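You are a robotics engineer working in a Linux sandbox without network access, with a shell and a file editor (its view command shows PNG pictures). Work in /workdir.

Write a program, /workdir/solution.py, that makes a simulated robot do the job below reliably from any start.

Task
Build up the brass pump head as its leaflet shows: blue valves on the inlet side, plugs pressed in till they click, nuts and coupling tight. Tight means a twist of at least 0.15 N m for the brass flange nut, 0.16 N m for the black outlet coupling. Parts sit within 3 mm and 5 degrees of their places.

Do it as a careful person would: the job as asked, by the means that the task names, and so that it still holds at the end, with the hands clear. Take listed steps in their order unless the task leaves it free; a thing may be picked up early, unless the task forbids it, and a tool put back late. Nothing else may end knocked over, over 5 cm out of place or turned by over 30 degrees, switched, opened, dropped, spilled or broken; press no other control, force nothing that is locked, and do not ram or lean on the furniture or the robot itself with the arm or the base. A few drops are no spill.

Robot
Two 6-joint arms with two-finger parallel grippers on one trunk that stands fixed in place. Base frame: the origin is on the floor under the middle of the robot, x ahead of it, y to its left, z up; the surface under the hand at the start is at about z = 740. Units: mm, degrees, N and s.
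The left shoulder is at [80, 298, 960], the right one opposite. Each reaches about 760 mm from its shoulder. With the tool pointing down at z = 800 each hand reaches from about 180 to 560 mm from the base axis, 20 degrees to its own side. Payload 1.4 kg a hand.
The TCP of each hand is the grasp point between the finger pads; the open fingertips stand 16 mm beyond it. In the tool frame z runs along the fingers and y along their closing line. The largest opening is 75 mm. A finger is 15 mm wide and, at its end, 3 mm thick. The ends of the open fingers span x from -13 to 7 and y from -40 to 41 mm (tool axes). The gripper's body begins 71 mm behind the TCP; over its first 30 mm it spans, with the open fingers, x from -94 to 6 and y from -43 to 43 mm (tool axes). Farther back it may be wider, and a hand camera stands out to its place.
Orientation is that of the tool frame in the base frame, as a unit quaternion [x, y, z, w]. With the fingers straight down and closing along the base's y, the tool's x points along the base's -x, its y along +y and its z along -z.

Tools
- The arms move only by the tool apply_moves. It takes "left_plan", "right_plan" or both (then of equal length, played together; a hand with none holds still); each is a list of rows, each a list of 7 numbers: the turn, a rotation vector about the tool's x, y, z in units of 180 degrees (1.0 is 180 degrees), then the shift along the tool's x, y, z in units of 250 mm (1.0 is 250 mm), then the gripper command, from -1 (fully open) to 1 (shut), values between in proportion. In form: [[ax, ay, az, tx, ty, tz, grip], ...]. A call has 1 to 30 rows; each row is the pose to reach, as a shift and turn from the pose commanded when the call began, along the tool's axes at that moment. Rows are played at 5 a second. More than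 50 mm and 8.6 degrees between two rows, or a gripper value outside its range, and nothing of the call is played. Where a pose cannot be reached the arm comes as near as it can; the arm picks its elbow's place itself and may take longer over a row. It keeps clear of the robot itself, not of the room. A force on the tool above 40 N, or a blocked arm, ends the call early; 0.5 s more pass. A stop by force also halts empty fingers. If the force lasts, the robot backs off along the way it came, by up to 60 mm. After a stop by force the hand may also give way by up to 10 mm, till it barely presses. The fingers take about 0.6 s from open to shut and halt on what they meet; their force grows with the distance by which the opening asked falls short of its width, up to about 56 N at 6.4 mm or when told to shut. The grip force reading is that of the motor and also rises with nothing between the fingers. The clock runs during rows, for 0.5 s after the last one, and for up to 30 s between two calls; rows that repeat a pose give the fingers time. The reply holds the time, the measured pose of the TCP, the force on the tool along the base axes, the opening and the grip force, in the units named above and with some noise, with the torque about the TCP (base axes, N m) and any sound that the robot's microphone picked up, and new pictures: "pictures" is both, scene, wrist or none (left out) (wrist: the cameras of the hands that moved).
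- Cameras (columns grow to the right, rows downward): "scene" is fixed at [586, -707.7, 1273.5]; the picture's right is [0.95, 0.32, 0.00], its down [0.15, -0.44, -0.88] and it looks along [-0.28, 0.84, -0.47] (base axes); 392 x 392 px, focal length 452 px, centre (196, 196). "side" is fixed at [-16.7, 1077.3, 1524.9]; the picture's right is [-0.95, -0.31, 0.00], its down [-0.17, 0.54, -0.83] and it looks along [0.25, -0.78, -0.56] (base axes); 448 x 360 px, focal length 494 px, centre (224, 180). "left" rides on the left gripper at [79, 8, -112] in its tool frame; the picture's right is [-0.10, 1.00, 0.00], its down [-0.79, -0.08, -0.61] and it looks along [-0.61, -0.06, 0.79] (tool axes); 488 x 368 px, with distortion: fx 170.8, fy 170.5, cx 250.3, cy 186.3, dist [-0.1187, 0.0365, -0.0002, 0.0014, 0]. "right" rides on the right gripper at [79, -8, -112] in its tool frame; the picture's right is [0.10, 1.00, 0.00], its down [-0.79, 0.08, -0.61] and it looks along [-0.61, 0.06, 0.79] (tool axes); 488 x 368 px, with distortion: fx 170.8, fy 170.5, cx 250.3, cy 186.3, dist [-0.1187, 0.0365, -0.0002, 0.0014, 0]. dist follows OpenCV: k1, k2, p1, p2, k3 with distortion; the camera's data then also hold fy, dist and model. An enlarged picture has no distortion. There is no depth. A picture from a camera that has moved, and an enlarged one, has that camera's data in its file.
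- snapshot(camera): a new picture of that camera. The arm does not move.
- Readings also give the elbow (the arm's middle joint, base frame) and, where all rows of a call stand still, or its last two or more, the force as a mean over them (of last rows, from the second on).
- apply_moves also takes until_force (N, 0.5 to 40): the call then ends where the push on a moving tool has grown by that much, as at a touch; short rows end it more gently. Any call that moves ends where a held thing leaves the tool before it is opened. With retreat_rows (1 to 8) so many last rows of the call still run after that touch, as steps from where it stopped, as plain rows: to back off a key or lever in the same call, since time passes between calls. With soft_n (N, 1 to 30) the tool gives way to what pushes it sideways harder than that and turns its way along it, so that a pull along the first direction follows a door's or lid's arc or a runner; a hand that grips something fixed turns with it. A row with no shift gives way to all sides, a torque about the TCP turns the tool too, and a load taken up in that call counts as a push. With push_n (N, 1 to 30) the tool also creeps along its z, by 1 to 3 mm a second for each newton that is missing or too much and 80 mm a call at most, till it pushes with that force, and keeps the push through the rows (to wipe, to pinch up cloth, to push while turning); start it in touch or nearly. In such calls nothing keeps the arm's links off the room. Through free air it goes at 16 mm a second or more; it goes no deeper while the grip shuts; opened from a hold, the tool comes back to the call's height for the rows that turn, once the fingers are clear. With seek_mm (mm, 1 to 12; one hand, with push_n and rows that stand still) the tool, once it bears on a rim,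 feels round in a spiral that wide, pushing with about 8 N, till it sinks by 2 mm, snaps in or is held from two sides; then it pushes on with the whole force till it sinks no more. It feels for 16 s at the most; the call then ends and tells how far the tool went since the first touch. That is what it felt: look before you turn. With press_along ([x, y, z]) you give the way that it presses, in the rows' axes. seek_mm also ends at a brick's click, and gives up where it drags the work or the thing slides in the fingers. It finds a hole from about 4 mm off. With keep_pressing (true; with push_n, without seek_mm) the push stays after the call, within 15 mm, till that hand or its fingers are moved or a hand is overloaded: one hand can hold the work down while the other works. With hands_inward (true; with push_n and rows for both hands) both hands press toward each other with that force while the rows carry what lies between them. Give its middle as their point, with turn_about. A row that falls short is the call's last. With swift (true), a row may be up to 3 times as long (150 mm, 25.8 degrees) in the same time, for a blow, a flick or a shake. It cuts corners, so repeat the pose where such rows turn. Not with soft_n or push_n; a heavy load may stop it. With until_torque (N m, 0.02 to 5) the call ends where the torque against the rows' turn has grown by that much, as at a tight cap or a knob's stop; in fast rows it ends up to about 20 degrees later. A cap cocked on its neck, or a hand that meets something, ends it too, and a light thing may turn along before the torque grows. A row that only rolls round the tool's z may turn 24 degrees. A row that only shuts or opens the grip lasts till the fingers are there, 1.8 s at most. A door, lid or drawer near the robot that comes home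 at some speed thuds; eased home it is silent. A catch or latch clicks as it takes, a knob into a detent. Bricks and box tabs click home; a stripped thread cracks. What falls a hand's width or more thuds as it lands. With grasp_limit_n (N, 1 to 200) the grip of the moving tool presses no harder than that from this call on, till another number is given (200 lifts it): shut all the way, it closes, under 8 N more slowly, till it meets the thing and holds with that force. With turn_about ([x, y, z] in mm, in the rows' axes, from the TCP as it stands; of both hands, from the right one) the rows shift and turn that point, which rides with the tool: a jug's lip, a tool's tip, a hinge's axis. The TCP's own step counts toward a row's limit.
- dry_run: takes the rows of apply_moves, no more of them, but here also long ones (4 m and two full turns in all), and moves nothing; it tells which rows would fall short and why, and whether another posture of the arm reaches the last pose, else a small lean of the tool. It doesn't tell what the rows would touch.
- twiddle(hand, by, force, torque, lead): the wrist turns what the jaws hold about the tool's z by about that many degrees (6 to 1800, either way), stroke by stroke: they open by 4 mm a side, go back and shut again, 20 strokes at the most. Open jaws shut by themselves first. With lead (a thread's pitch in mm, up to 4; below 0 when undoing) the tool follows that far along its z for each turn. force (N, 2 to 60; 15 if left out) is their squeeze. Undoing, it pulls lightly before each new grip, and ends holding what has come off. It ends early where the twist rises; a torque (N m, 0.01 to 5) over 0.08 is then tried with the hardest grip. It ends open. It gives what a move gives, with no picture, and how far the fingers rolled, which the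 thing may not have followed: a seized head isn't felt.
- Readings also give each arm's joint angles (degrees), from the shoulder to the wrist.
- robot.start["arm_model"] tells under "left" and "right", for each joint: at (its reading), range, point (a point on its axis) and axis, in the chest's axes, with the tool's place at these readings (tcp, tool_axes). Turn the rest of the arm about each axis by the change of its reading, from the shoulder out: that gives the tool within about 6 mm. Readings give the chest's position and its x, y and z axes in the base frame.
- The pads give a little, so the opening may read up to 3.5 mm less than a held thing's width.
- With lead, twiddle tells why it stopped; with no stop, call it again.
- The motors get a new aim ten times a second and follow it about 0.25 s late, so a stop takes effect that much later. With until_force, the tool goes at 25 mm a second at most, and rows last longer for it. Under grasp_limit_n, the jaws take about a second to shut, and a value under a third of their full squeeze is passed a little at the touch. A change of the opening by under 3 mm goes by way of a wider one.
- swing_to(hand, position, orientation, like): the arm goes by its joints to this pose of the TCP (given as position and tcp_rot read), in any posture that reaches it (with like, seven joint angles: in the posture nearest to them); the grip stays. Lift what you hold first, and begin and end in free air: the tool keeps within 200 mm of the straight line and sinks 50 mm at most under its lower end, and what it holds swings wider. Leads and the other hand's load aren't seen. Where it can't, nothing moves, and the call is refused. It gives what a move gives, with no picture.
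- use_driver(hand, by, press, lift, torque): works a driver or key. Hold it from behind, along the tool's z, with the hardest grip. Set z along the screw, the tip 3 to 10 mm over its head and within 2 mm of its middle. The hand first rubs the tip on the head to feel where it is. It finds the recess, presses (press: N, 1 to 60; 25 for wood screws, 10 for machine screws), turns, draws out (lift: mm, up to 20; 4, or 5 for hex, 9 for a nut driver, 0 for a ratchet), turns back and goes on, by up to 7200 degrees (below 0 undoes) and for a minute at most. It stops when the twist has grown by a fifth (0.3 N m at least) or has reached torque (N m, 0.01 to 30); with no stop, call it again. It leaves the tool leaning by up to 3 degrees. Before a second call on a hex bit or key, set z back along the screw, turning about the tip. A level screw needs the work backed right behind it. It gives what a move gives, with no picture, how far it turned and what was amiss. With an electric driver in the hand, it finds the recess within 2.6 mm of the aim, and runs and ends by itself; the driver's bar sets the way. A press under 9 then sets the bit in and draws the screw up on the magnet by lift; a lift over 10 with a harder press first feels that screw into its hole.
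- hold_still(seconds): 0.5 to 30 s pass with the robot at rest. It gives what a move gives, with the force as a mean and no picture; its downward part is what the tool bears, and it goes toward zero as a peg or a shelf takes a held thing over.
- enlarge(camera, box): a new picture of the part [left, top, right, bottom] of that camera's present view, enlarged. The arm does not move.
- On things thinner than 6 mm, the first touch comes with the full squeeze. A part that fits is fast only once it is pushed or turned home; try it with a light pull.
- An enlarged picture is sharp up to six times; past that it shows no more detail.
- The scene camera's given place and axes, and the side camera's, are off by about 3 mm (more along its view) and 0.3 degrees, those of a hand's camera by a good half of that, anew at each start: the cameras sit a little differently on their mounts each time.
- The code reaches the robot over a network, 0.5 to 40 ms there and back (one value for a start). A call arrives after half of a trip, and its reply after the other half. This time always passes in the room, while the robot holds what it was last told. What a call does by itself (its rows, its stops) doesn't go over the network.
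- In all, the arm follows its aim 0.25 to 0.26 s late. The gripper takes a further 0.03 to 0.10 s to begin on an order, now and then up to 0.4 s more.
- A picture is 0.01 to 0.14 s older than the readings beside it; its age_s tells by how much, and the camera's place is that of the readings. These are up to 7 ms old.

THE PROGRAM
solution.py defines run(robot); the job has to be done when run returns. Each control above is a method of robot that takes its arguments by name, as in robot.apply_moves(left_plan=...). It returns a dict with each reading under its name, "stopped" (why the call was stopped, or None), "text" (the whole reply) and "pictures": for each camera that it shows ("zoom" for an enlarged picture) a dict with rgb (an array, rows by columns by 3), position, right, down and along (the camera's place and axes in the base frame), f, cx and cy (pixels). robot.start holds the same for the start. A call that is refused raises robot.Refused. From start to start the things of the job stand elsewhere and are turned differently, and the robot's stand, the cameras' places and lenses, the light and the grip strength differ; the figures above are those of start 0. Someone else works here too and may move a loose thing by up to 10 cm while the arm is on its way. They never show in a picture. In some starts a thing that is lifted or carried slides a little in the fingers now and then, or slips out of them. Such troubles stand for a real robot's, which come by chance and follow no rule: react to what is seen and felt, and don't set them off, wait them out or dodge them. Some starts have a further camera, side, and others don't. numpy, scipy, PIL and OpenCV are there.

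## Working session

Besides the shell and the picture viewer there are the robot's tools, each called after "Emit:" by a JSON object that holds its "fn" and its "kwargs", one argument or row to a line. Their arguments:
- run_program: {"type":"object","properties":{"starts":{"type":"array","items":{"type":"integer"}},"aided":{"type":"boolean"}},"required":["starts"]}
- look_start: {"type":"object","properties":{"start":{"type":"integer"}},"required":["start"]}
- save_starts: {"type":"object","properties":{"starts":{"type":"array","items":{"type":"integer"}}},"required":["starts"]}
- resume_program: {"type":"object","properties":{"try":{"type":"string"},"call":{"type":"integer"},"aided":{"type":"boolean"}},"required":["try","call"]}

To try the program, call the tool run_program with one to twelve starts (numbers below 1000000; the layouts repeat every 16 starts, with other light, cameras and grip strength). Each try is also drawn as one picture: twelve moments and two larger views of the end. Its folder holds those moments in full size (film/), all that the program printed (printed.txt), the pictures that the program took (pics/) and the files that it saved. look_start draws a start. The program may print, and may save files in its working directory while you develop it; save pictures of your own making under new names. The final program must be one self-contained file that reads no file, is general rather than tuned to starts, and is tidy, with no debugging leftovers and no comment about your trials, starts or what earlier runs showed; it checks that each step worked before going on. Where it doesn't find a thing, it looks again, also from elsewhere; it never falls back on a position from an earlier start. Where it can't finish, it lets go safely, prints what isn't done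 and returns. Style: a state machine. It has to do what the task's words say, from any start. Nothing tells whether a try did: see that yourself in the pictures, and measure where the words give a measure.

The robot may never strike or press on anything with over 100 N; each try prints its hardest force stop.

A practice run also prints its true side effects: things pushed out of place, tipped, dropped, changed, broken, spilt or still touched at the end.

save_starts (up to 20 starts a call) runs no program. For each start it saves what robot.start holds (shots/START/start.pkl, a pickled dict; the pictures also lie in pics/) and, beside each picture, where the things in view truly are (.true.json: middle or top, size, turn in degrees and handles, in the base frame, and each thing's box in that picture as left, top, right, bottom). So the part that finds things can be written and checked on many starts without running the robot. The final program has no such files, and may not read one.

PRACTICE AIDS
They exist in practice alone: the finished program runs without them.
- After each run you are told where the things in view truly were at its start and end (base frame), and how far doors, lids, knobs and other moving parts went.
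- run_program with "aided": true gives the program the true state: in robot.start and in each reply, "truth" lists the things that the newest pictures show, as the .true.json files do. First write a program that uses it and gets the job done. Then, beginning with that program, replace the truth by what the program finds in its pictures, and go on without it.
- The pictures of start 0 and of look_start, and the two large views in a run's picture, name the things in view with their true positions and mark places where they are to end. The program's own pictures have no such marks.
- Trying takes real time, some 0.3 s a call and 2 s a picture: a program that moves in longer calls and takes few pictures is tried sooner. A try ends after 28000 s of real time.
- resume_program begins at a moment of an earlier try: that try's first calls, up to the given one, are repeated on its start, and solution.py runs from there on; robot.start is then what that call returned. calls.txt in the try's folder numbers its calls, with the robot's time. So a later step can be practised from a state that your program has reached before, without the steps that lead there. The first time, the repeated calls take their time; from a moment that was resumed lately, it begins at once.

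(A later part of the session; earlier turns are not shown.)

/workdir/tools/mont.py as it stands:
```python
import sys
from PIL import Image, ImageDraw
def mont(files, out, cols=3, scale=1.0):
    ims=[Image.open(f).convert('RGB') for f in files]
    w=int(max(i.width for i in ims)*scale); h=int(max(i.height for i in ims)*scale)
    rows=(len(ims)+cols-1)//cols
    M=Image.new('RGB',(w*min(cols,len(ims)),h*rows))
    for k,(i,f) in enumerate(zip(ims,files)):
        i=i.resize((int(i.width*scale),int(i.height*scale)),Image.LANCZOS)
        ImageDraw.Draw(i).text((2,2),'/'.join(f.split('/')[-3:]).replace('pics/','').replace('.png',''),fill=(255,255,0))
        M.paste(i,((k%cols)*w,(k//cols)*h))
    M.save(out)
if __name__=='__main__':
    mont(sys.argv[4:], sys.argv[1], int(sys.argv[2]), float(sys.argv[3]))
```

View /workdir/view/a.png

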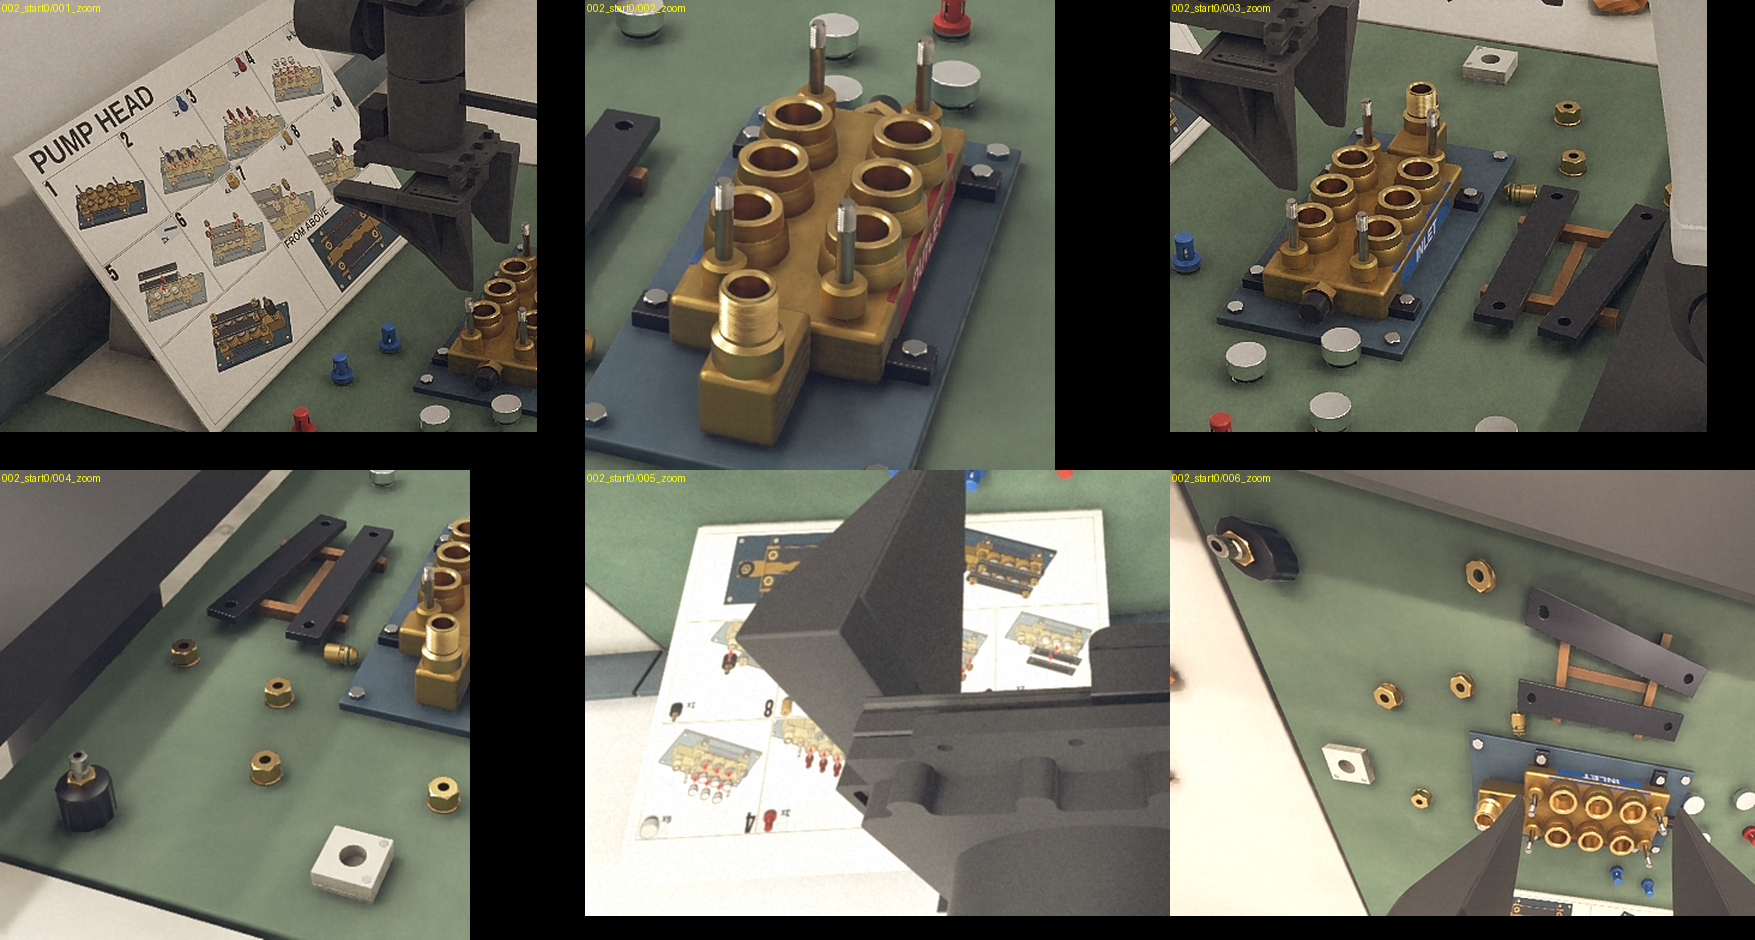

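```bash
cd /workdir; python3 tools/mont.py view/a.png 4 1.2 $(for i in 0 1 2 3 4 5 6 7; do echo shots/$i/pics/000_scene.png; done); python3 tools/mont.py view/b.png 4 1.2 $(for i in 8 9 10 11 12 13 14 15; do echo shots/$i/pics/000_scene.png; done)
cat > /tmp/a.py <<'E'
import pickle, json, glob
for st in range(16):
    seen={}
    s=pickle.load(open(f'shots/{st}/start.pkl','rb'))
    for f in glob.glob(f'shots/{st}/pics/*.true.json'):
        d=json.load(open(f))
        for t in d['things']:
            t=dict(t); t.pop('box',None)
            seen[(t['name'],tuple(t.get('centre',t.get('top',[]))))]=t
    print('---',st,s['left_position'],s['right_position'],s['chest position'],s['pictures']['scene']['position'],s['pictures']['scene']['f'],s['pictures']['scene']['rgb'].shape, s['pictures']['side']['position'])
    by={}
    for k in sorted(seen):
        t=seen[k]; by.setdefault(t['name'],[]).append('(%d,%d%s)'%(t['centre'][0],t['centre'][1],(' y%d'%t['yaw'] if 'cover' in t['name'] else '')+(' T%d'%t['tilt'] if t['tilt'] else '')))
    print('; '.join(n+' '+' '.join(v) for n,v in by.items()))
E
python3 /tmp/a.py
```

```text
--- 0 [342.4, 266.7, 992.7] [270.0, -6.3, 993.5] [-0.0, 0.1, 960.0] [ 586.  -707.7 1273.5] 452.2 (392, 392, 3) [ -16.7 1077.3 1524.9]
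black valve cover (218,23 y-99) (280,18 y-90); blue check valve (298,375) (528,96) (550,158); brass flange nut (285,-131) (311,-207); large jetter (313,-72 T90); red check valve (210,282) (414,281) (544,247); valve plug (222,351) (241,225) (355,235) (374,166) (431,202)
--- 1 [298.7, 148.8, 1024.0] [310.4, -121.2, 992.9] [0.1, -0.0, 960.1] [ 232.6 -749.7 1275. ] 449.6 (392, 392, 3) [ 457.7   98.2 2175.9]
black valve cover (288,3 y-86 T36) (374,16 y-82); blue check valve (292,180) (506,234) (629,142); brass flange nut (326,-132) (448,-194); large jetter (532,-195); red check valve (390,154) (557,195) (621,376); valve plug (277,344) (332,248) (483,348) (621,42) (682,302)
--- 2 [296.9, 149.0, 992.9] [254.3, -91.1, 1013.6] [0.0, -0.0, 960.0] [  30.6 -799.8 1215.5] 504.9 (392, 392, 3) [ 655.6   -7.1 1754.3]
black valve cover (220,-32 y-90) (280,-32 y-90); blue check valve (235,285) (378,236) (466,219); brass flange nut (259,-162) (314,-221); large jetter (373,-221); red check valve (211,171) (514,-23) (544,24); valve plug (177,37) (219,101) (440,140) (447,271) (519,-92)
--- 3 [310.7, 119.6, 992.7] [306.8, -126.3, 993.0] [-0.0, -0.2, 960.0] [  95.4 -848.6 1279.3] 403.6 (392, 392, 3) [ 448.1 -288.1 2158.1]
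black valve cover (220,-82 y-90) (286,-72 y-91); blue check valve (170,-64) (443,154) (578,272); brass flange nut (299,-207) (478,-387); large jetter (538,-157); red check valve (312,95) (420,300) (499,141); valve plug (232,248) (331,148) (511,65) (519,-62) (596,198)
--- 4 [296.5, 155.2, 1018.6] [263.0, -69.5, 992.4] [-0.1, -0.2, 960.0] [ 221.8 -743.8 1185.5] 453.7 (392, 392, 3) [  20.4   84.3 2102. ]
black valve cover (220,18 y-90) (288,16 y-94); blue check valve (207,160) (376,334) (589,284); brass flange nut (274,-234) (542,-70); large jetter (276,-187); red check valve (194,291) (271,162) (434,362); valve plug (288,216) (351,239) (450,294) (470,219) (502,-20)
--- 5 [322.7, 229.9, 992.2] [265.0, -52.9, 993.4] [-0.1, -0.1, 960.0] [  99.6  788.7 1151.8] 454.6 (392, 392, 3) [ 529.9 -215.3 1701.9]
black valve cover (218,-38 y-95) (287,-27 y-95); blue check valve (227,122) (391,307) (529,56); brass flange nut (512,-88) (522,-16); large jetter (539,-140); red check valve (283,327) (365,177) (495,170); valve plug (277,119) (283,209) (319,268) (429,198) (454,253)
--- 6 [302.6, 139.8, 993.1] [308.2, -122.0, 993.2] [-0.2, 0.1, 960.0] [   98.8 -1115.6  1348.1] 538.5 (392, 392, 3) [ 674.  -540.2 1532.5]
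black valve cover (269,-36 y-81) (331,-34 y-87); blue check valve (347,183) (386,120) (414,183); brass flange nut (288,-170) (494,-224); large jetter (352,-239); red check valve (261,271) (285,190) (308,263); valve plug (326,99) (411,273) (474,290) (528,134) (560,321)
--- 7 [266.8, 452.0, 990.3] [291.6, -159.1, 992.8] [0.1, -0.2, 960.1] [ 165.8 -834.1 1160.3] 338.0 (392, 392, 3) [  11.4 -145.6 2159.7]
black valve cover (380,-72 y-90) (430,-82 y-90); blue check valve (436,54) (465,192) (506,110); brass flange nut (584,-280) (679,-183); large jetter (360,-325); red check valve (321,-150) (340,156) (642,131); valve plug (364,68) (396,176) (431,103) (688,234) (691,15)
--- 8 [293.8, 157.9, 994.1] [309.0, -122.5, 993.0] [-0.0, -0.0, 960.0] [  520.3 -1200.4  1289.3] 515.0 (392, 392, 3) [ 573.4 -489.3 2087.4]
black valve cover (426,-44 y-45) (470,1 y-45); blue check valve (315,-8) (316,265) (356,-47); brass flange nut (503,-154) (660,-215); large jetter (612,-115); red check valve (486,368) (520,298) (545,351); valve plug (266,167) (351,354) (377,88) (386,227) (412,343)
--- 9 [292.2, 160.0, 992.6] [307.4, -124.8, 993.2] [-0.1, 0.1, 960.2] [ -15.8 1177.7 1274. ] 538.5 (392, 392, 3) [ 183.3  363.2 1751.9]
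black valve cover (205,-82 y-86 T5) (296,18 y-87); blue check valve (524,29) (532,166) (542,84); brass flange nut (282,-200) (486,-241); large jetter (348,-152); red check valve (191,347) (277,360) (299,172); valve plug (214,185) (223,122) (381,267) (422,368) (522,245)
--- 10 [288.5, 168.2, 993.1] [263.3, -63.7, 993.2] [0.0, 0.1, 960.0] [ 242.1 -810.9 1244.2] 437.7 (392, 392, 3) [ 491.   217.8 2209.8]
black valve cover (291,13 y-85 T24) (390,-1 y-86); blue check valve (269,256) (544,381) (656,217); brass flange nut (332,-214) (590,-260); large jetter (385,-151); red check valve (402,298) (430,242) (511,210); valve plug (469,333) (521,324) (599,193) (620,126) (676,388)
--- 11 [311.1, 118.0, 993.5] [306.4, -127.8, 992.8] [0.1, -0.0, 960.0] [  10.5 -800.9 1262.8] 407.8 (392, 392, 3) [ 725.2   55.9 1817.2]
black valve cover (320,-32 y-90) (378,-56 y-91); blue check valve (373,78) (394,317) (471,196); brass flange nut (277,-163) (388,-241); large jetter (270,-295); red check valve (271,-32) (323,109) (610,21); valve plug (292,246) (376,140) (417,267) (514,357) (568,145)
--- 12 [316.1, 274.2, 992.7] [269.1, -32.1, 993.0] [-0.2, 0.1, 960.0] [ 234.9 -699.1 1266.1] 446.1 (392, 392, 3) [ 394.4  -74.6 1791.6]
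black valve cover (173,49 y-91) (286,55 y-94); blue check valve (272,191) (324,363) (488,357); brass flange nut (276,-238) (506,27); large jetter (386,-124); red check valve (238,418) (343,230) (572,415); valve plug (174,289) (221,204) (296,260) (510,88) (634,282)
--- 13 [267.3, 57.8, 994.0] [290.5, -166.4, 992.9] [-0.1, 0.0, 960.2] [  75.   680.9 1222.4] 538.5 (392, 392, 3) [ 620.8  299.  2068.9]
black valve cover (202,-111 y-97) (285,-141 y-95); blue check valve (228,119) (435,230) (518,4); brass flange nut (455,-352) (531,-206); large jetter (373,-365); red check valve (175,162) (280,40) (389,46); valve plug (300,132) (339,80) (431,122) (489,-120) (492,56)
--- 14 [310.9, 245.4, 992.8] [268.0, -27.2, 993.8] [-0.2, -0.0, 960.0] [  48.7 -800.7 1115.6] 388.6 (392, 392, 3) [   2.4 -303.4 2110.2]
black valve cover (189,28 y-90 T31) (279,14 y-78); blue check valve (280,353) (377,219) (406,372); brass flange nut (323,217) (481,-217); large jetter (331,-265); red check valve (204,236) (470,290) (575,171); valve plug (196,296) (255,191) (273,282) (457,360) (544,309)
--- 15 [263.6, 65.2, 994.1] [292.2, -161.2, 992.6] [-0.1, 0.2, 960.0] [   6.2 -949.5 1123.2] 402.6 (392, 392, 3) [ 656.3 -230.2 2141.2]
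black valve cover (192,-155 y-78 T6) (282,-142 y-81); blue check valve (275,159) (454,222) (496,140); brass flange nut (205,-422) (462,-369); large jetter (284,-402); red check valve (214,7) (281,221) (513,-39); valve plug (279,19) (292,87) (348,55) (522,-90) (590,112)
```

View /workdir/view/a.png

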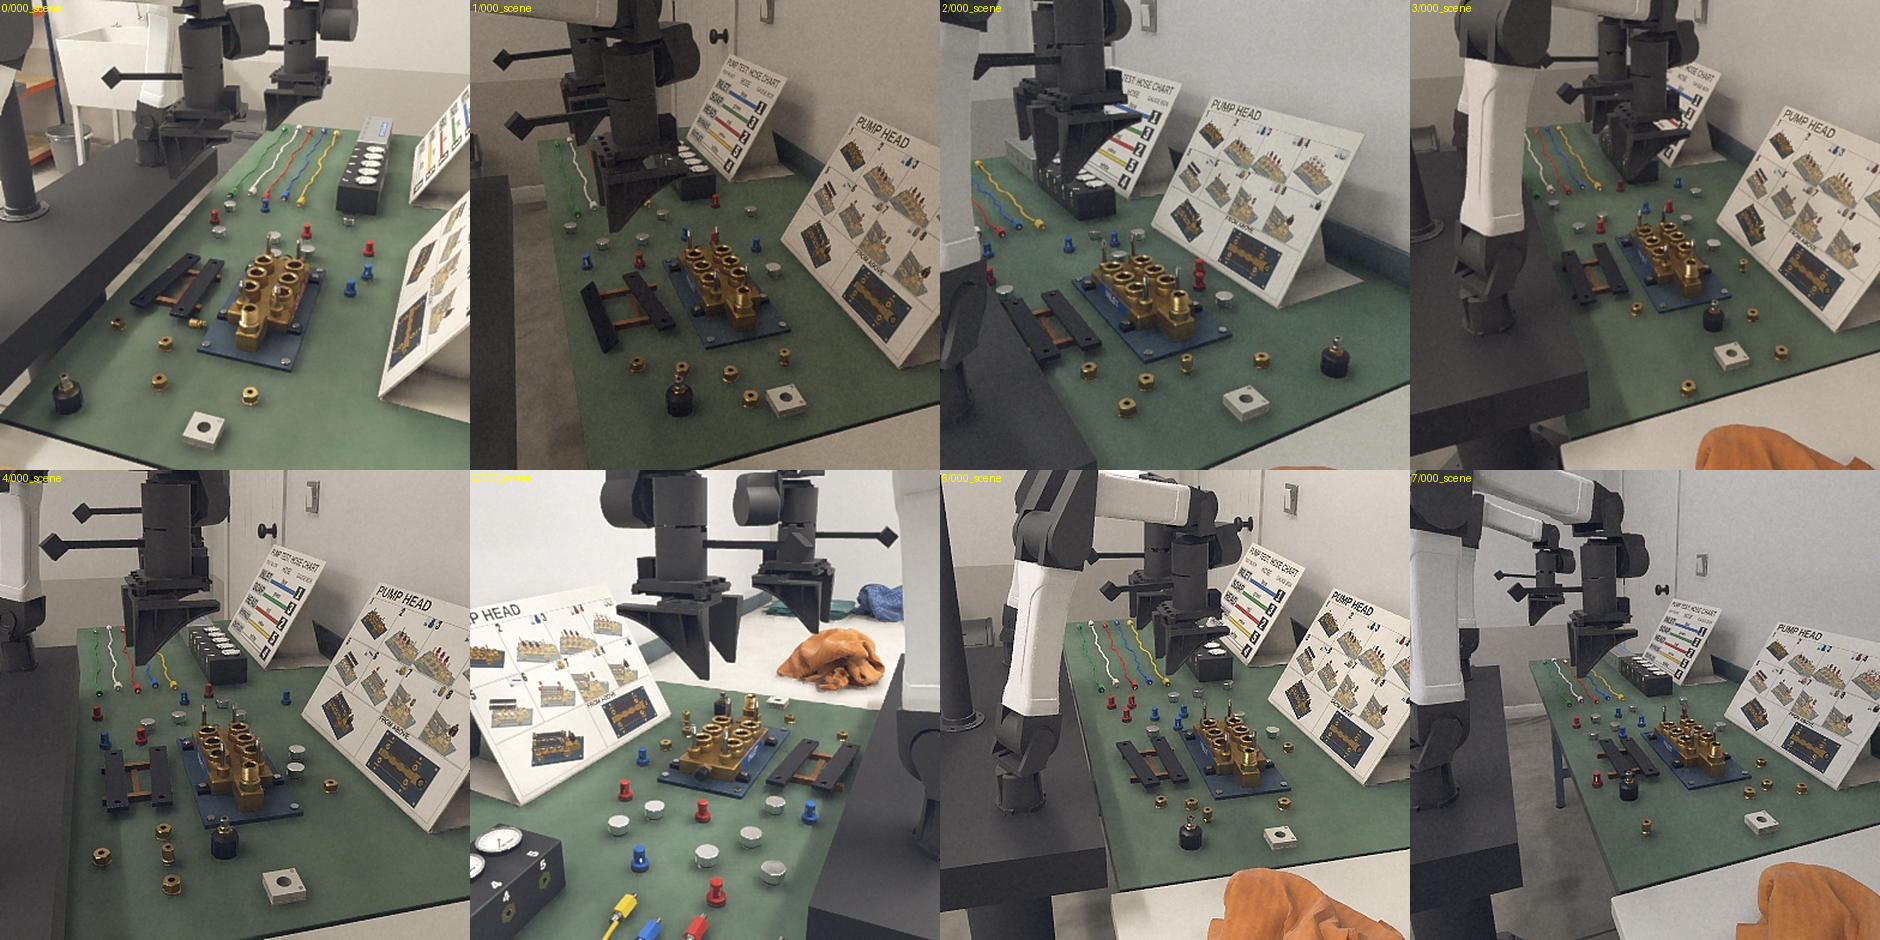

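View /workdir/view/b.png

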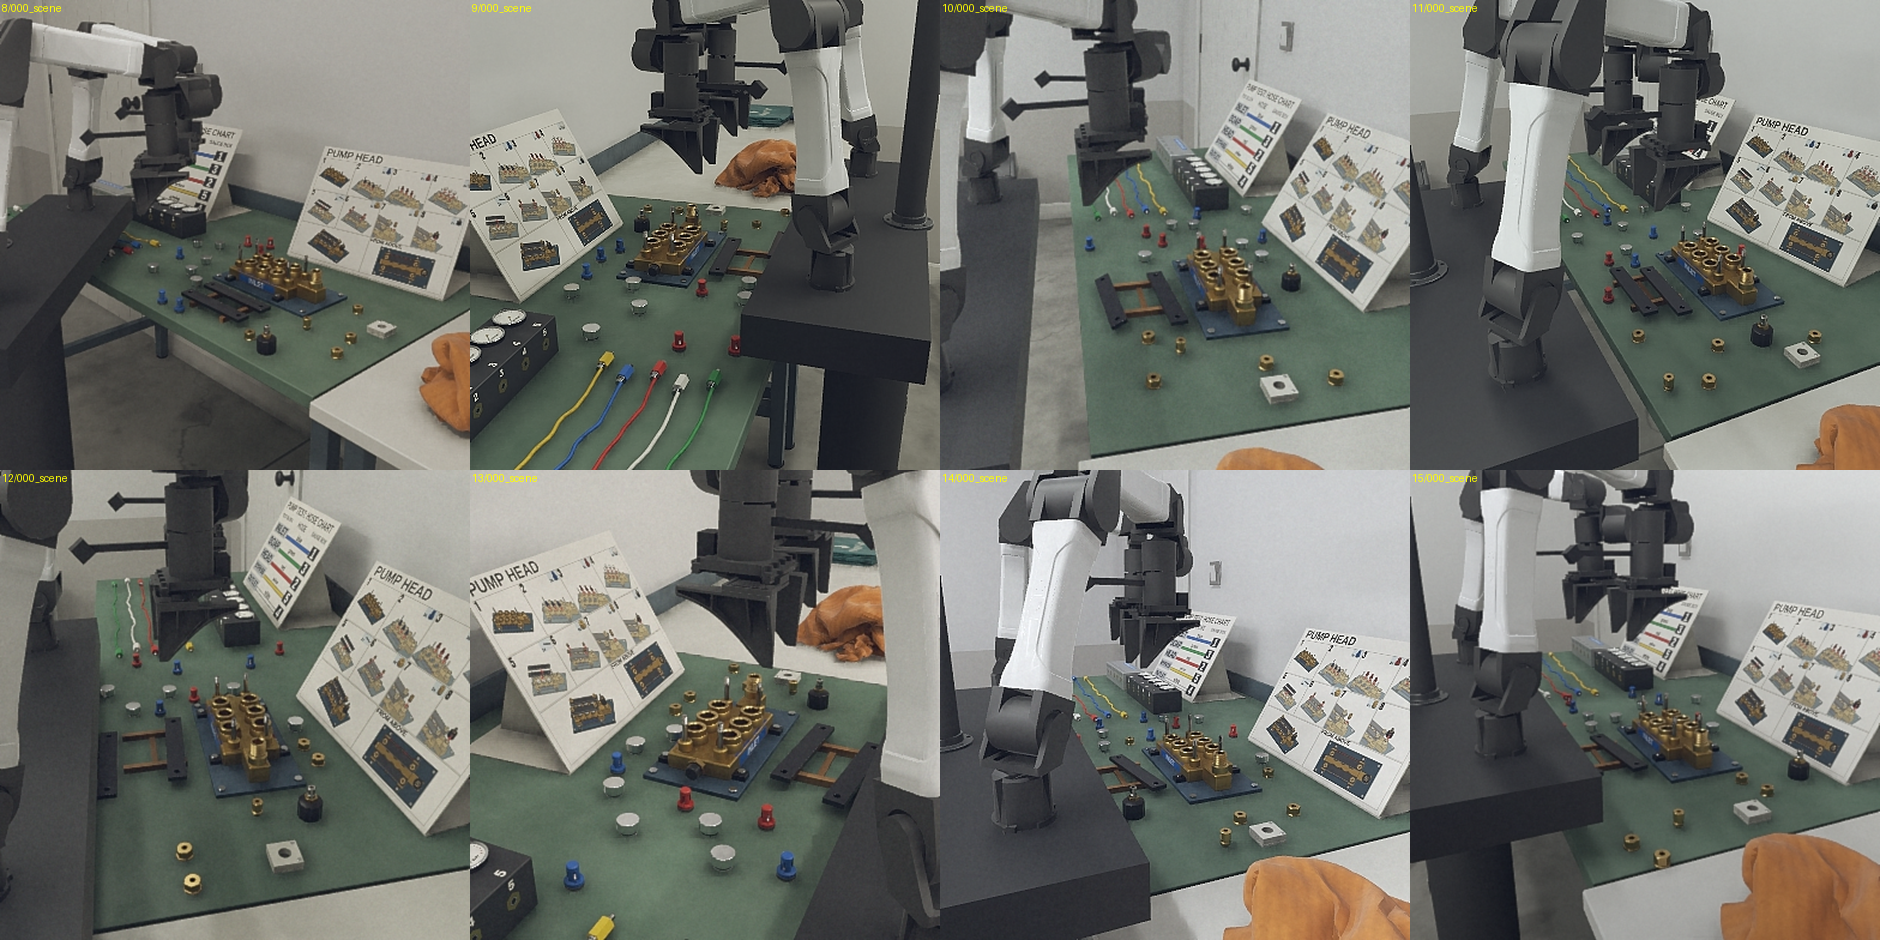

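```bash
cd /workdir; cat > solution.py <<'E'
import numpy as np
def run(robot):
    print(robot.start.get('truth'))
    print([a for a in dir(robot) if not a.startswith('_')])
    # start 2 leaflet
    for (x,y) in [(215,90),(255,95),(300,105),(190,130),(235,140),(280,150),(185,160),(245,185)]:
        robot.enlarge(camera='scene', box=[x,y,x+62,y+62])
    robot.enlarge(camera='side', box=[0,0,448,360])
E
```

```text
(no output)
```

Emit:
{"fn": "run_program", "kwargs": {
  "starts": [2],
  "aided": true
}}

```text
start 2: the program ran to its end; ended at 0 s after 9 calls; force stops 0; side effects: none; picture: runs/003_start2/film.png
truly, at the start (base frame, mm): blue check valve middle [466.0, 219.0, 755.0], turned 26.0 degrees; blue check valve middle [235.0, 285.0, 755.0], turned 135.0 degrees; blue check valve middle [378.0, 236.0, 755.0], turned -166.0 degrees; black valve cover middle [220.0, -32.0, 756.0], turned -90.0 degrees; red check valve middle [544.0, 24.0, 755.0], turned 118.0 degrees; red check valve middle [211.0, 171.0, 755.0], turned -149.0 degrees; red check valve middle [514.0, -23.0, 755.0], turned 34.0 degrees; black valve cover middle [280.0, -32.0, 756.0], turned -90.0 degrees; large jetter middle [373.0, -221.0, 753.0], turned -180.0 degrees; valve plug middle [447.0, 271.0, 750.0], turned -100.0 degrees; valve plug middle [519.0, -92.0, 750.0], turned -154.0 degrees; valve plug middle [177.0, 37.0, 750.0], turned 2.0 degrees; brass flange nut middle [314.0, -221.0, 747.0], turned -67.0 degrees; brass flange nut middle [259.0, -162.0, 747.0], turned 101.0 degrees; valve plug middle [440.0, 140.0, 750.0], turned 112.0 degrees; valve plug middle [219.0, 101.0, 750.0], turned -44.0 degrees
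truly, at the end (base frame, mm): blue check valve middle [466.0, 219.0, 755.0], turned 26.0 degrees; blue check valve middle [235.0, 285.0, 755.0], turned 135.0 degrees; blue check valve middle [378.0, 236.0, 755.0], turned -166.0 degrees; black valve cover middle [220.0, -32.0, 756.0], turned -90.0 degrees; red check valve middle [544.0, 24.0, 755.0], turned 118.0 degrees; red check valve middle [211.0, 171.0, 755.0], turned -149.0 degrees; red check valve middle [514.0, -23.0, 755.0], turned 34.0 degrees; black valve cover middle [280.0, -32.0, 756.0], turned -90.0 degrees; large jetter middle [373.0, -221.0, 753.0], turned -180.0 degrees; valve plug middle [447.0, 271.0, 750.0], turned -100.0 degrees; valve plug middle [519.0, -92.0, 750.0], turned -154.0 degrees; valve plug middle [177.0, 37.0, 750.0], turned 2.0 degrees; brass flange nut middle [314.0, -221.0, 747.0], turned -67.0 degrees; brass flange nut middle [259.0, -162.0, 747.0], turned 101.0 degrees; valve plug middle [440.0, 140.0, 750.0], turned 112.0 degrees; valve plug middle [219.0, 101.0, 750.0], turned -44.0 degrees
[{'name': 'blue check valve', 'centre': [466.0, 219.0, 755.0], 'size': [22.0, 22.0, 30.0], 'yaw': 26.0, 'tilt': 0, 'foot_top_z': [740.0, 770.0]}, {'name': 'blue check valve', 'centre': [235.0, 285.0, 755.0], 'size': [22.0, 22.0, 30.0], 'yaw': 135.0, 'tilt': 0, 'foot_top_z': [740.0, 770.0]}, {'name': 'blue check valve', 'centre': [378.0, 236.0, 755.0], 'size': [22.0, 22.0, 30.0], 'yaw': -166.0, 'tilt': 0, 'foot_top_z': [740.0, 770.0]}, {'name': 'black valve cover', 'centre': [220.0, -32.0, 756.0], 'size': [180.0, 30.0, 8.0], 'yaw': -90.0, 'tilt': 0, 'foot_top_z': [752.0, 760.0]}, {'name': 'red check valve', 'centre': [544.0, 24.0, 755.0], 'size': [22.0, 22.0, 30.0], 'yaw': 118.0, 'tilt':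 0, 'foot_top_z': [740.0, 770.0]}, {'name': 'red check valve', 'centre': [211.0, 171.0, 755.0], 'size': [22.0, 22.0, 30.0], 'yaw': -149.0, 'tilt': 0, 'foot_top_z': [740.0, 770.0]}, {'name': 'red check valve', 'centre': [514.0, -23.0, 755.0], 'size': [22.0, 22.0, 30.0], 'yaw': 34.0, 'tilt': 0, 'foot_top_z': [740.0, 770.0]}, {'name': 'black valve cover', 'centre': [280.0, -32.0, 756.0], 'size': [180.0, 30.0, 8.0], 'yaw': -90.0, 'tilt': 0, 'foot_top_z': [752.0, 760.0]}, {'name': 'large jetter', 'centre': [373.0, -221.0, 753.0], 'size': [16.0, 16.0, 26.0], 'yaw': -180.0, 'tilt': 0, 'foot_top_z': [740.0, 766.0]}, {'name': 'valve plug', 'centre': [447.0, 271.0, 750.0], 'size': [28.0, 27.0, 20.0], 'yaw': -100.0, 'tilt': 0, 'foot_top_z': [740.0, 760.0]}, {'name': 'valve plug', 'centre': [519.0, -92.0, 750.0], 'size': [28.0, 27.0, 20.0], 'yaw': -154.0, 'tilt': 0, 'foot_top_z': [740.0, 760.0]}, {'name': 'valve plug', 'centre': [177.0, 37.0, 750.0], 'size': [28.0, 27.0, 20.0], 'yaw': 2.0, 'tilt': 0, 'foot_top_z': [740.0, 760.0]}, {'name': 'brass flange nut', 'centre': [314.0, -221.0, 747.0], 'size': [23.0, 22.0, 14.0], 'yaw': -67.0, 'tilt': 0, 'foot_top_z': [740.0, 754.0]}, {'name': 'brass flange nut', 'centre': [259.0, -162.0, 747.0], 'size': [23.0, 22.0, 14.0], 'yaw': 101.0, 'tilt': 0, 'foot_top_z': [740.0, 754.0]}, {'name': 'valve plug', 'centre': [440.0, 140.0, 750.0], 'size': [28.0, 27.0, 20.0], 'yaw': 112.0, 'tilt': 0, 'foot_top_z': [740.0, 760.0]}, {'name': 'valve plug', 'centre': [219.0, 101.0, 750.0], 'size': [28.0, 27.0, 20.0], 'yaw': -44.0, 'tilt': 0, 'foot_top_z': [740.0, 760.0]}]
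['Refused', 'start']
```

Emit:
{"fn": "look_start", "kwargs": {
  "start": 2
}}

```text
t: 0.0
left_position: [296.9, 149.0, 992.9]
left_tcp_rot: [0.005, 1.0, -0.006, -0.002]
left_wrist_force: [0.2, 0.4, 0.1]
left_ft_torque: [-0.02, -0.01, 0.01]
left_width: 75.0
left_finger_force: 0.0
left_joint angles: [28.0, 10.2, 0.0, 90.6, 79.1, 89.3, 27.3]
left_elbow: [119.1, 269.0, 1220.1]
right_position: [254.3, -91.1, 1013.6]
right_tcp_rot: [-0.009, 1.0, 0.004, -0.004]
right_wrist_force: [-0.9, -0.1, 0.3]
right_ft_torque: [-0.02, 0.01, 0.02]
right_width: 75.0
right_finger_force: 0.1
right_joint angles: [41.0, 10.3, 0.0, 85.7, 84.0, 89.3, 40.1]
right_elbow: [111.1, -255.8, 1220.2]
chest position: [0.0, -0.0, 960.0]
chest axes: [[1.0, 0.0004, 0.0], [-0.0004, 1.0, 0.0], [0.0, 0.0, 1.0]]
pictures: runs/004_start2/pics/000_scene.png, runs/004_start2/pics/000_right.png, runs/004_start2/pics/000_left.png, runs/004_start2/pics/000_side.png
```

```bash
cd /workdir; python3 tools/mont.py view/a.png 4 1.15 runs/003_start2/pics/00[1-8]_zoom.png;  python3 tools/mont.py view/b.png 2 2 runs/003_start2/pics/009_zoom.png runs/004_start2/pics/000_side.png
```

```text
(no output)
```

View /workdir/view/a.png

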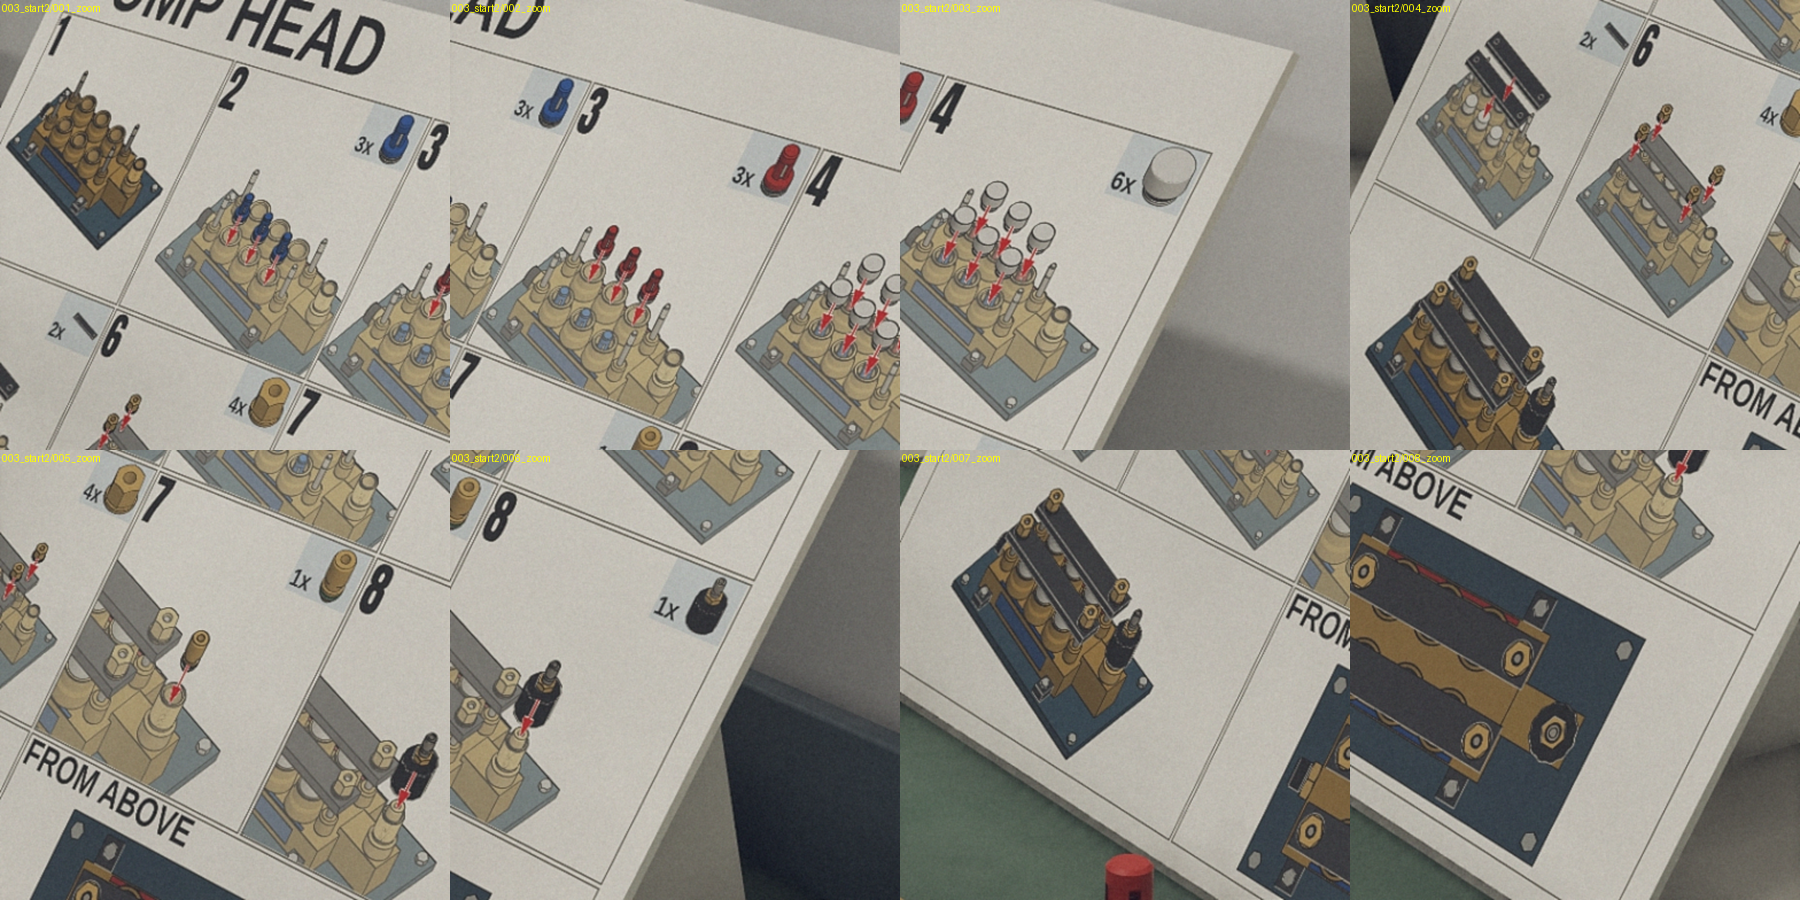

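View /workdir/view/b.png

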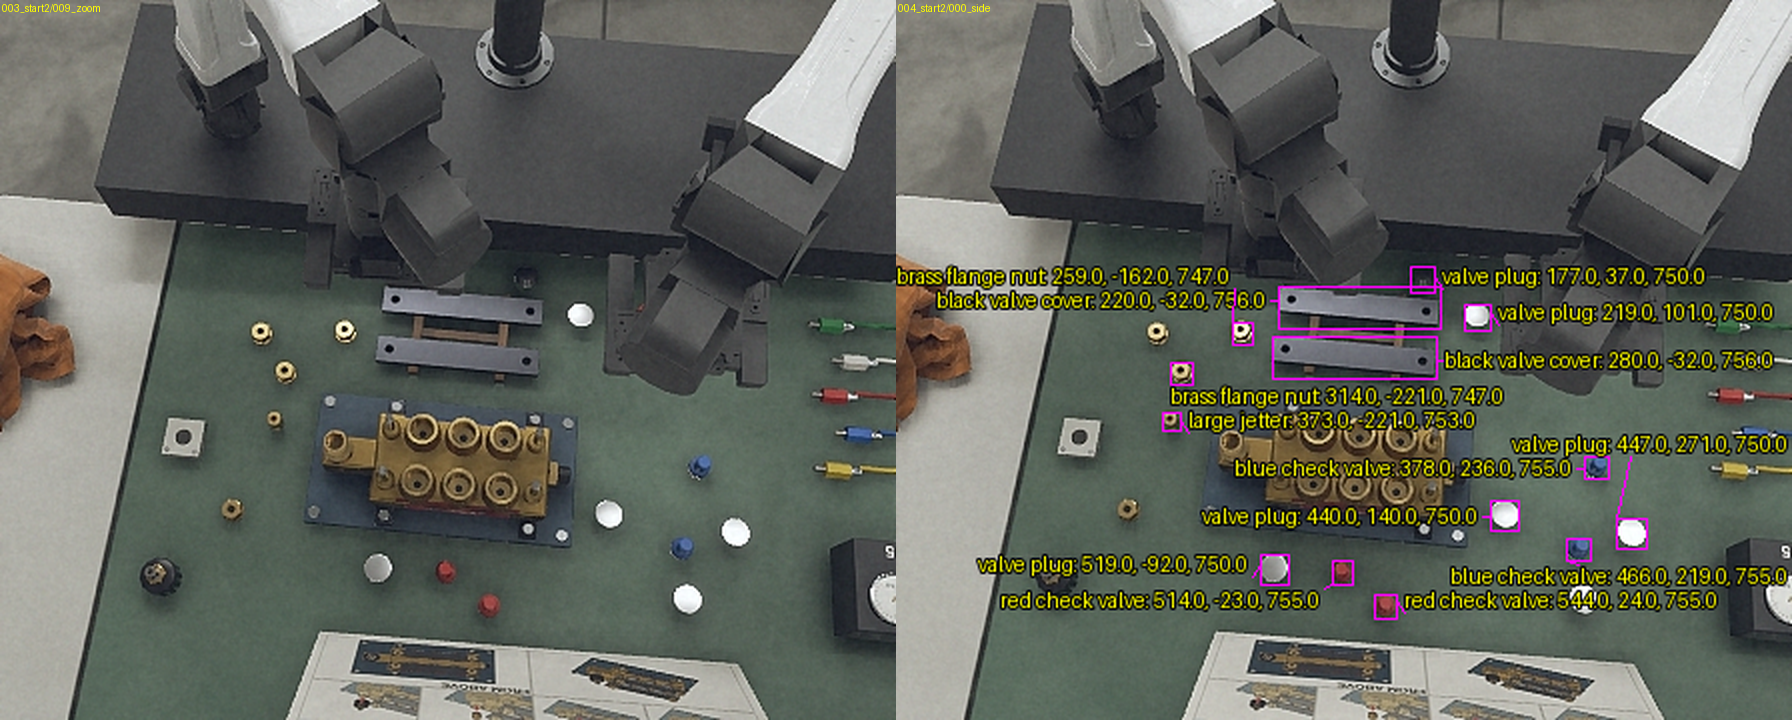

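```bash
cd /workdir; cat runs/002_start0/pics/00[56]_zoom.json; echo; mkdir -p exp; cat > exp/base.py <<'E'
import numpy as np, pickle, time, math
from scipy.spatial.transform import Rotation as Rot
np.set_printoptions(precision=2, suppress=True, linewidth=160)
LOG=[]
class Rec:
    def __init__(s, robot): s.r=robot; s.start=robot.start; s.Refused=robot.Refused; s.n=0; s.last=robot.start
    def __getattr__(s, name):
        def f(**kw):
            t0=time.time(); s.n+=1
            rep=getattr(s.r,name)(**kw)
            d={k:v for k,v in rep.items() if k!='pictures'}
            d['pictures']={c:{a:b for a,b in p.items() if a!='rgb'} for c,p in rep.get('pictures',{}).items()}
            LOG.append(dict(n=s.n,name=name,kw=kw,rep=d,dt=time.time()-t0))
            if 'left_position' in rep: s.last=rep
            return rep
        return f
def save(robot):
    st={k:v for k,v in robot.start.items() if k!='pictures'}
    pickle.dump((st,LOG),open('log.pkl','wb'))
DOWN=np.diag([-1.,1,-1])
def down(yaw=0,pitch=0,roll=0):
    return Rot.from_euler('z',yaw,degrees=True).as_matrix()@Rot.from_euler('y',-pitch,degrees=True).as_matrix()@Rot.from_euler('x',roll,degrees=True).as_matrix()@DOWN
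class Arm:
    def __init__(s,robot,side):
        s.robot=robot; s.side=side; s.p,s.R=s.read(); s.g=-1
    def read(s):
        r=s.robot.last
        return np.array(r[s.side+'_position']),Rot.from_quat(r[s.side+'_tcp_rot']).as_matrix()
    def rows(s,p,R,g,step=40,turn=8,hold=0):
        d=s.R.T@(np.array(p)-s.p); w=Rot.from_matrix(s.R.T@R).as_rotvec()
        n=max(1,math.ceil(np.linalg.norm(d)/step),math.ceil(np.degrees(np.linalg.norm(w))/turn))
        rows=[list(w*k/n/np.pi)+list(d*k/n/250)+[g] for k in range(1,n+1)]
        return [[float(x) for x in r] for r in rows+[rows[-1]]*hold]
    def move(s,p=None,R=None,g=None,step=40,turn=8,hold=0,**kw):
        p=s.p if p is None else np.array(p,float); R=s.R if R is None else R; g=s.g if g is None else g
        rep=s.robot.apply_moves(**{s.side+'_plan':s.rows(p,R,g,step,turn,hold)},**kw)
        s.p,s.R,s.g=p,R,g
        LOG[-1]['cmd']=(s.side,p,R)
        return rep
    def swing(s,p,R):
        rep=s.robot.swing_to(hand=s.side,position=[float(x) for x in p],orientation=[float(x) for x in Rot.from_matrix(R).as_quat()])
        s.p,s.R=np.array(p,float),R
        LOG[-1]['cmd']=(s.side,s.p,R)
        return rep
    def err(s):
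        p,R=s.read()
        return p-s.p, np.degrees(Rot.from_matrix(R@s.R.T).as_rotvec())
def project(pic,P):
    d=np.atleast_2d(P)-pic['position']
    x=d@pic['right']/(d@pic['along']); y=d@pic['down']/(d@pic['along'])
    if 'dist' in pic:
        k=pic['dist']; r2=x*x+y*y; g=1+k[0]*r2+k[1]*r2*r2; x=x*g; y=y*g
    return np.c_[pic['cx']+pic['f']*x,pic['cy']+pic['f']*y]
def zoom_fixed(robot,cam,P,size):
    pic=robot.start['pictures'][cam]; u,v=project(pic,P)[0]
    h=size/2*pic['f']/((np.array(P)-pic['position'])@pic['along'])
    H,W=pic['rgb'].shape[:2]
    return robot.enlarge(camera=cam,box=[float(u-h),float(v-h*H/W),float(u+h),float(v+h*H/W)])
def zoom_hand(robot,side,z,u=250,v=180):
    return robot.enlarge(camera=side,box=[u-244/z,v-184/z,u+244/z,v+184/z])
E
cat exp/base.py - > solution.py <<'E'
def run(robot):
    robot=Rec(robot)
    try:
        L=Arm(robot,'left'); R=Arm(robot,'right')
        r=R.move([300,-330,980],down(0)); print(r['text']); print(R.err())
        r=L.move([300,330,980],down(0)); print(L.err())
        H=np.array([395,-25,780.])
        for c in ('scene','side'):
            zoom_fixed(robot,c,H,340)
            zoom_fixed(robot,c,H+[0,60,0],170)
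            zoom_fixed(robot,c,H+[0,-70,0],170)
        for p,y in [([395,0,930],0),([395,0,880],0),([395,-60,880],-30),([395,20,880],-80),([395,20,880],45),([420,-100,870],-60),([360,40,870],-30),([400,0,900],-130)]:
            L.move([L.p[0],L.p[1],930]); 
            L.move([p[0],p[1],930],down(y)); 
            r=L.move(p,down(y),hold=2); print(p,y,L.err(),r['left_wrist_force'],r['left_joint angles'],r['stopped'])
            z=zoom_hand(robot,'left',1.8,250,130)
        print(z['text'], z.keys())
        r=L.swing([395,0,900],down(-30)); print(r['text']); print(L.err())
        for d in ([1,0,0],)*6+([-1,0,0],)*8+([0,1,0],)*6+([0,-1,0],)*8+([0,0,1],)*6+([0,0,-1],)*8:
            r=L.move(L.p+np.array(d)*1.0); print(d,L.read()[0],*L.err(),r['left_wrist_force'])
        print(robot.dry_run(left_plan=L.rows([170,100,760],down(0),-1,step=100,turn=20))['text'])
        print([ (l['name'],round(l['dt'],2)) for l in LOG[:20]])
    finally: save(robot)
E
```

```text
{"position": [263.6, 274.3, 1105.9], "right": [0.1052, 0.9944, 0.01], "down": [0.785, -0.0892, 0.613], "along": [0.6104, -0.0567, -0.79], "f": 397.4, "cx": 413.7, "cy": -3.6, "age_s": 0.069}{"position": [191.9, -16.5, 1106.4], "right": [-0.1139, 0.9934, 0.0104], "down": [0.7897, 0.0842, 0.6078], "along": [0.6029, 0.0774, -0.794], "f": 251.8, "cx": 358.8, "cy": 311.0, "age_s": 0.081}
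```

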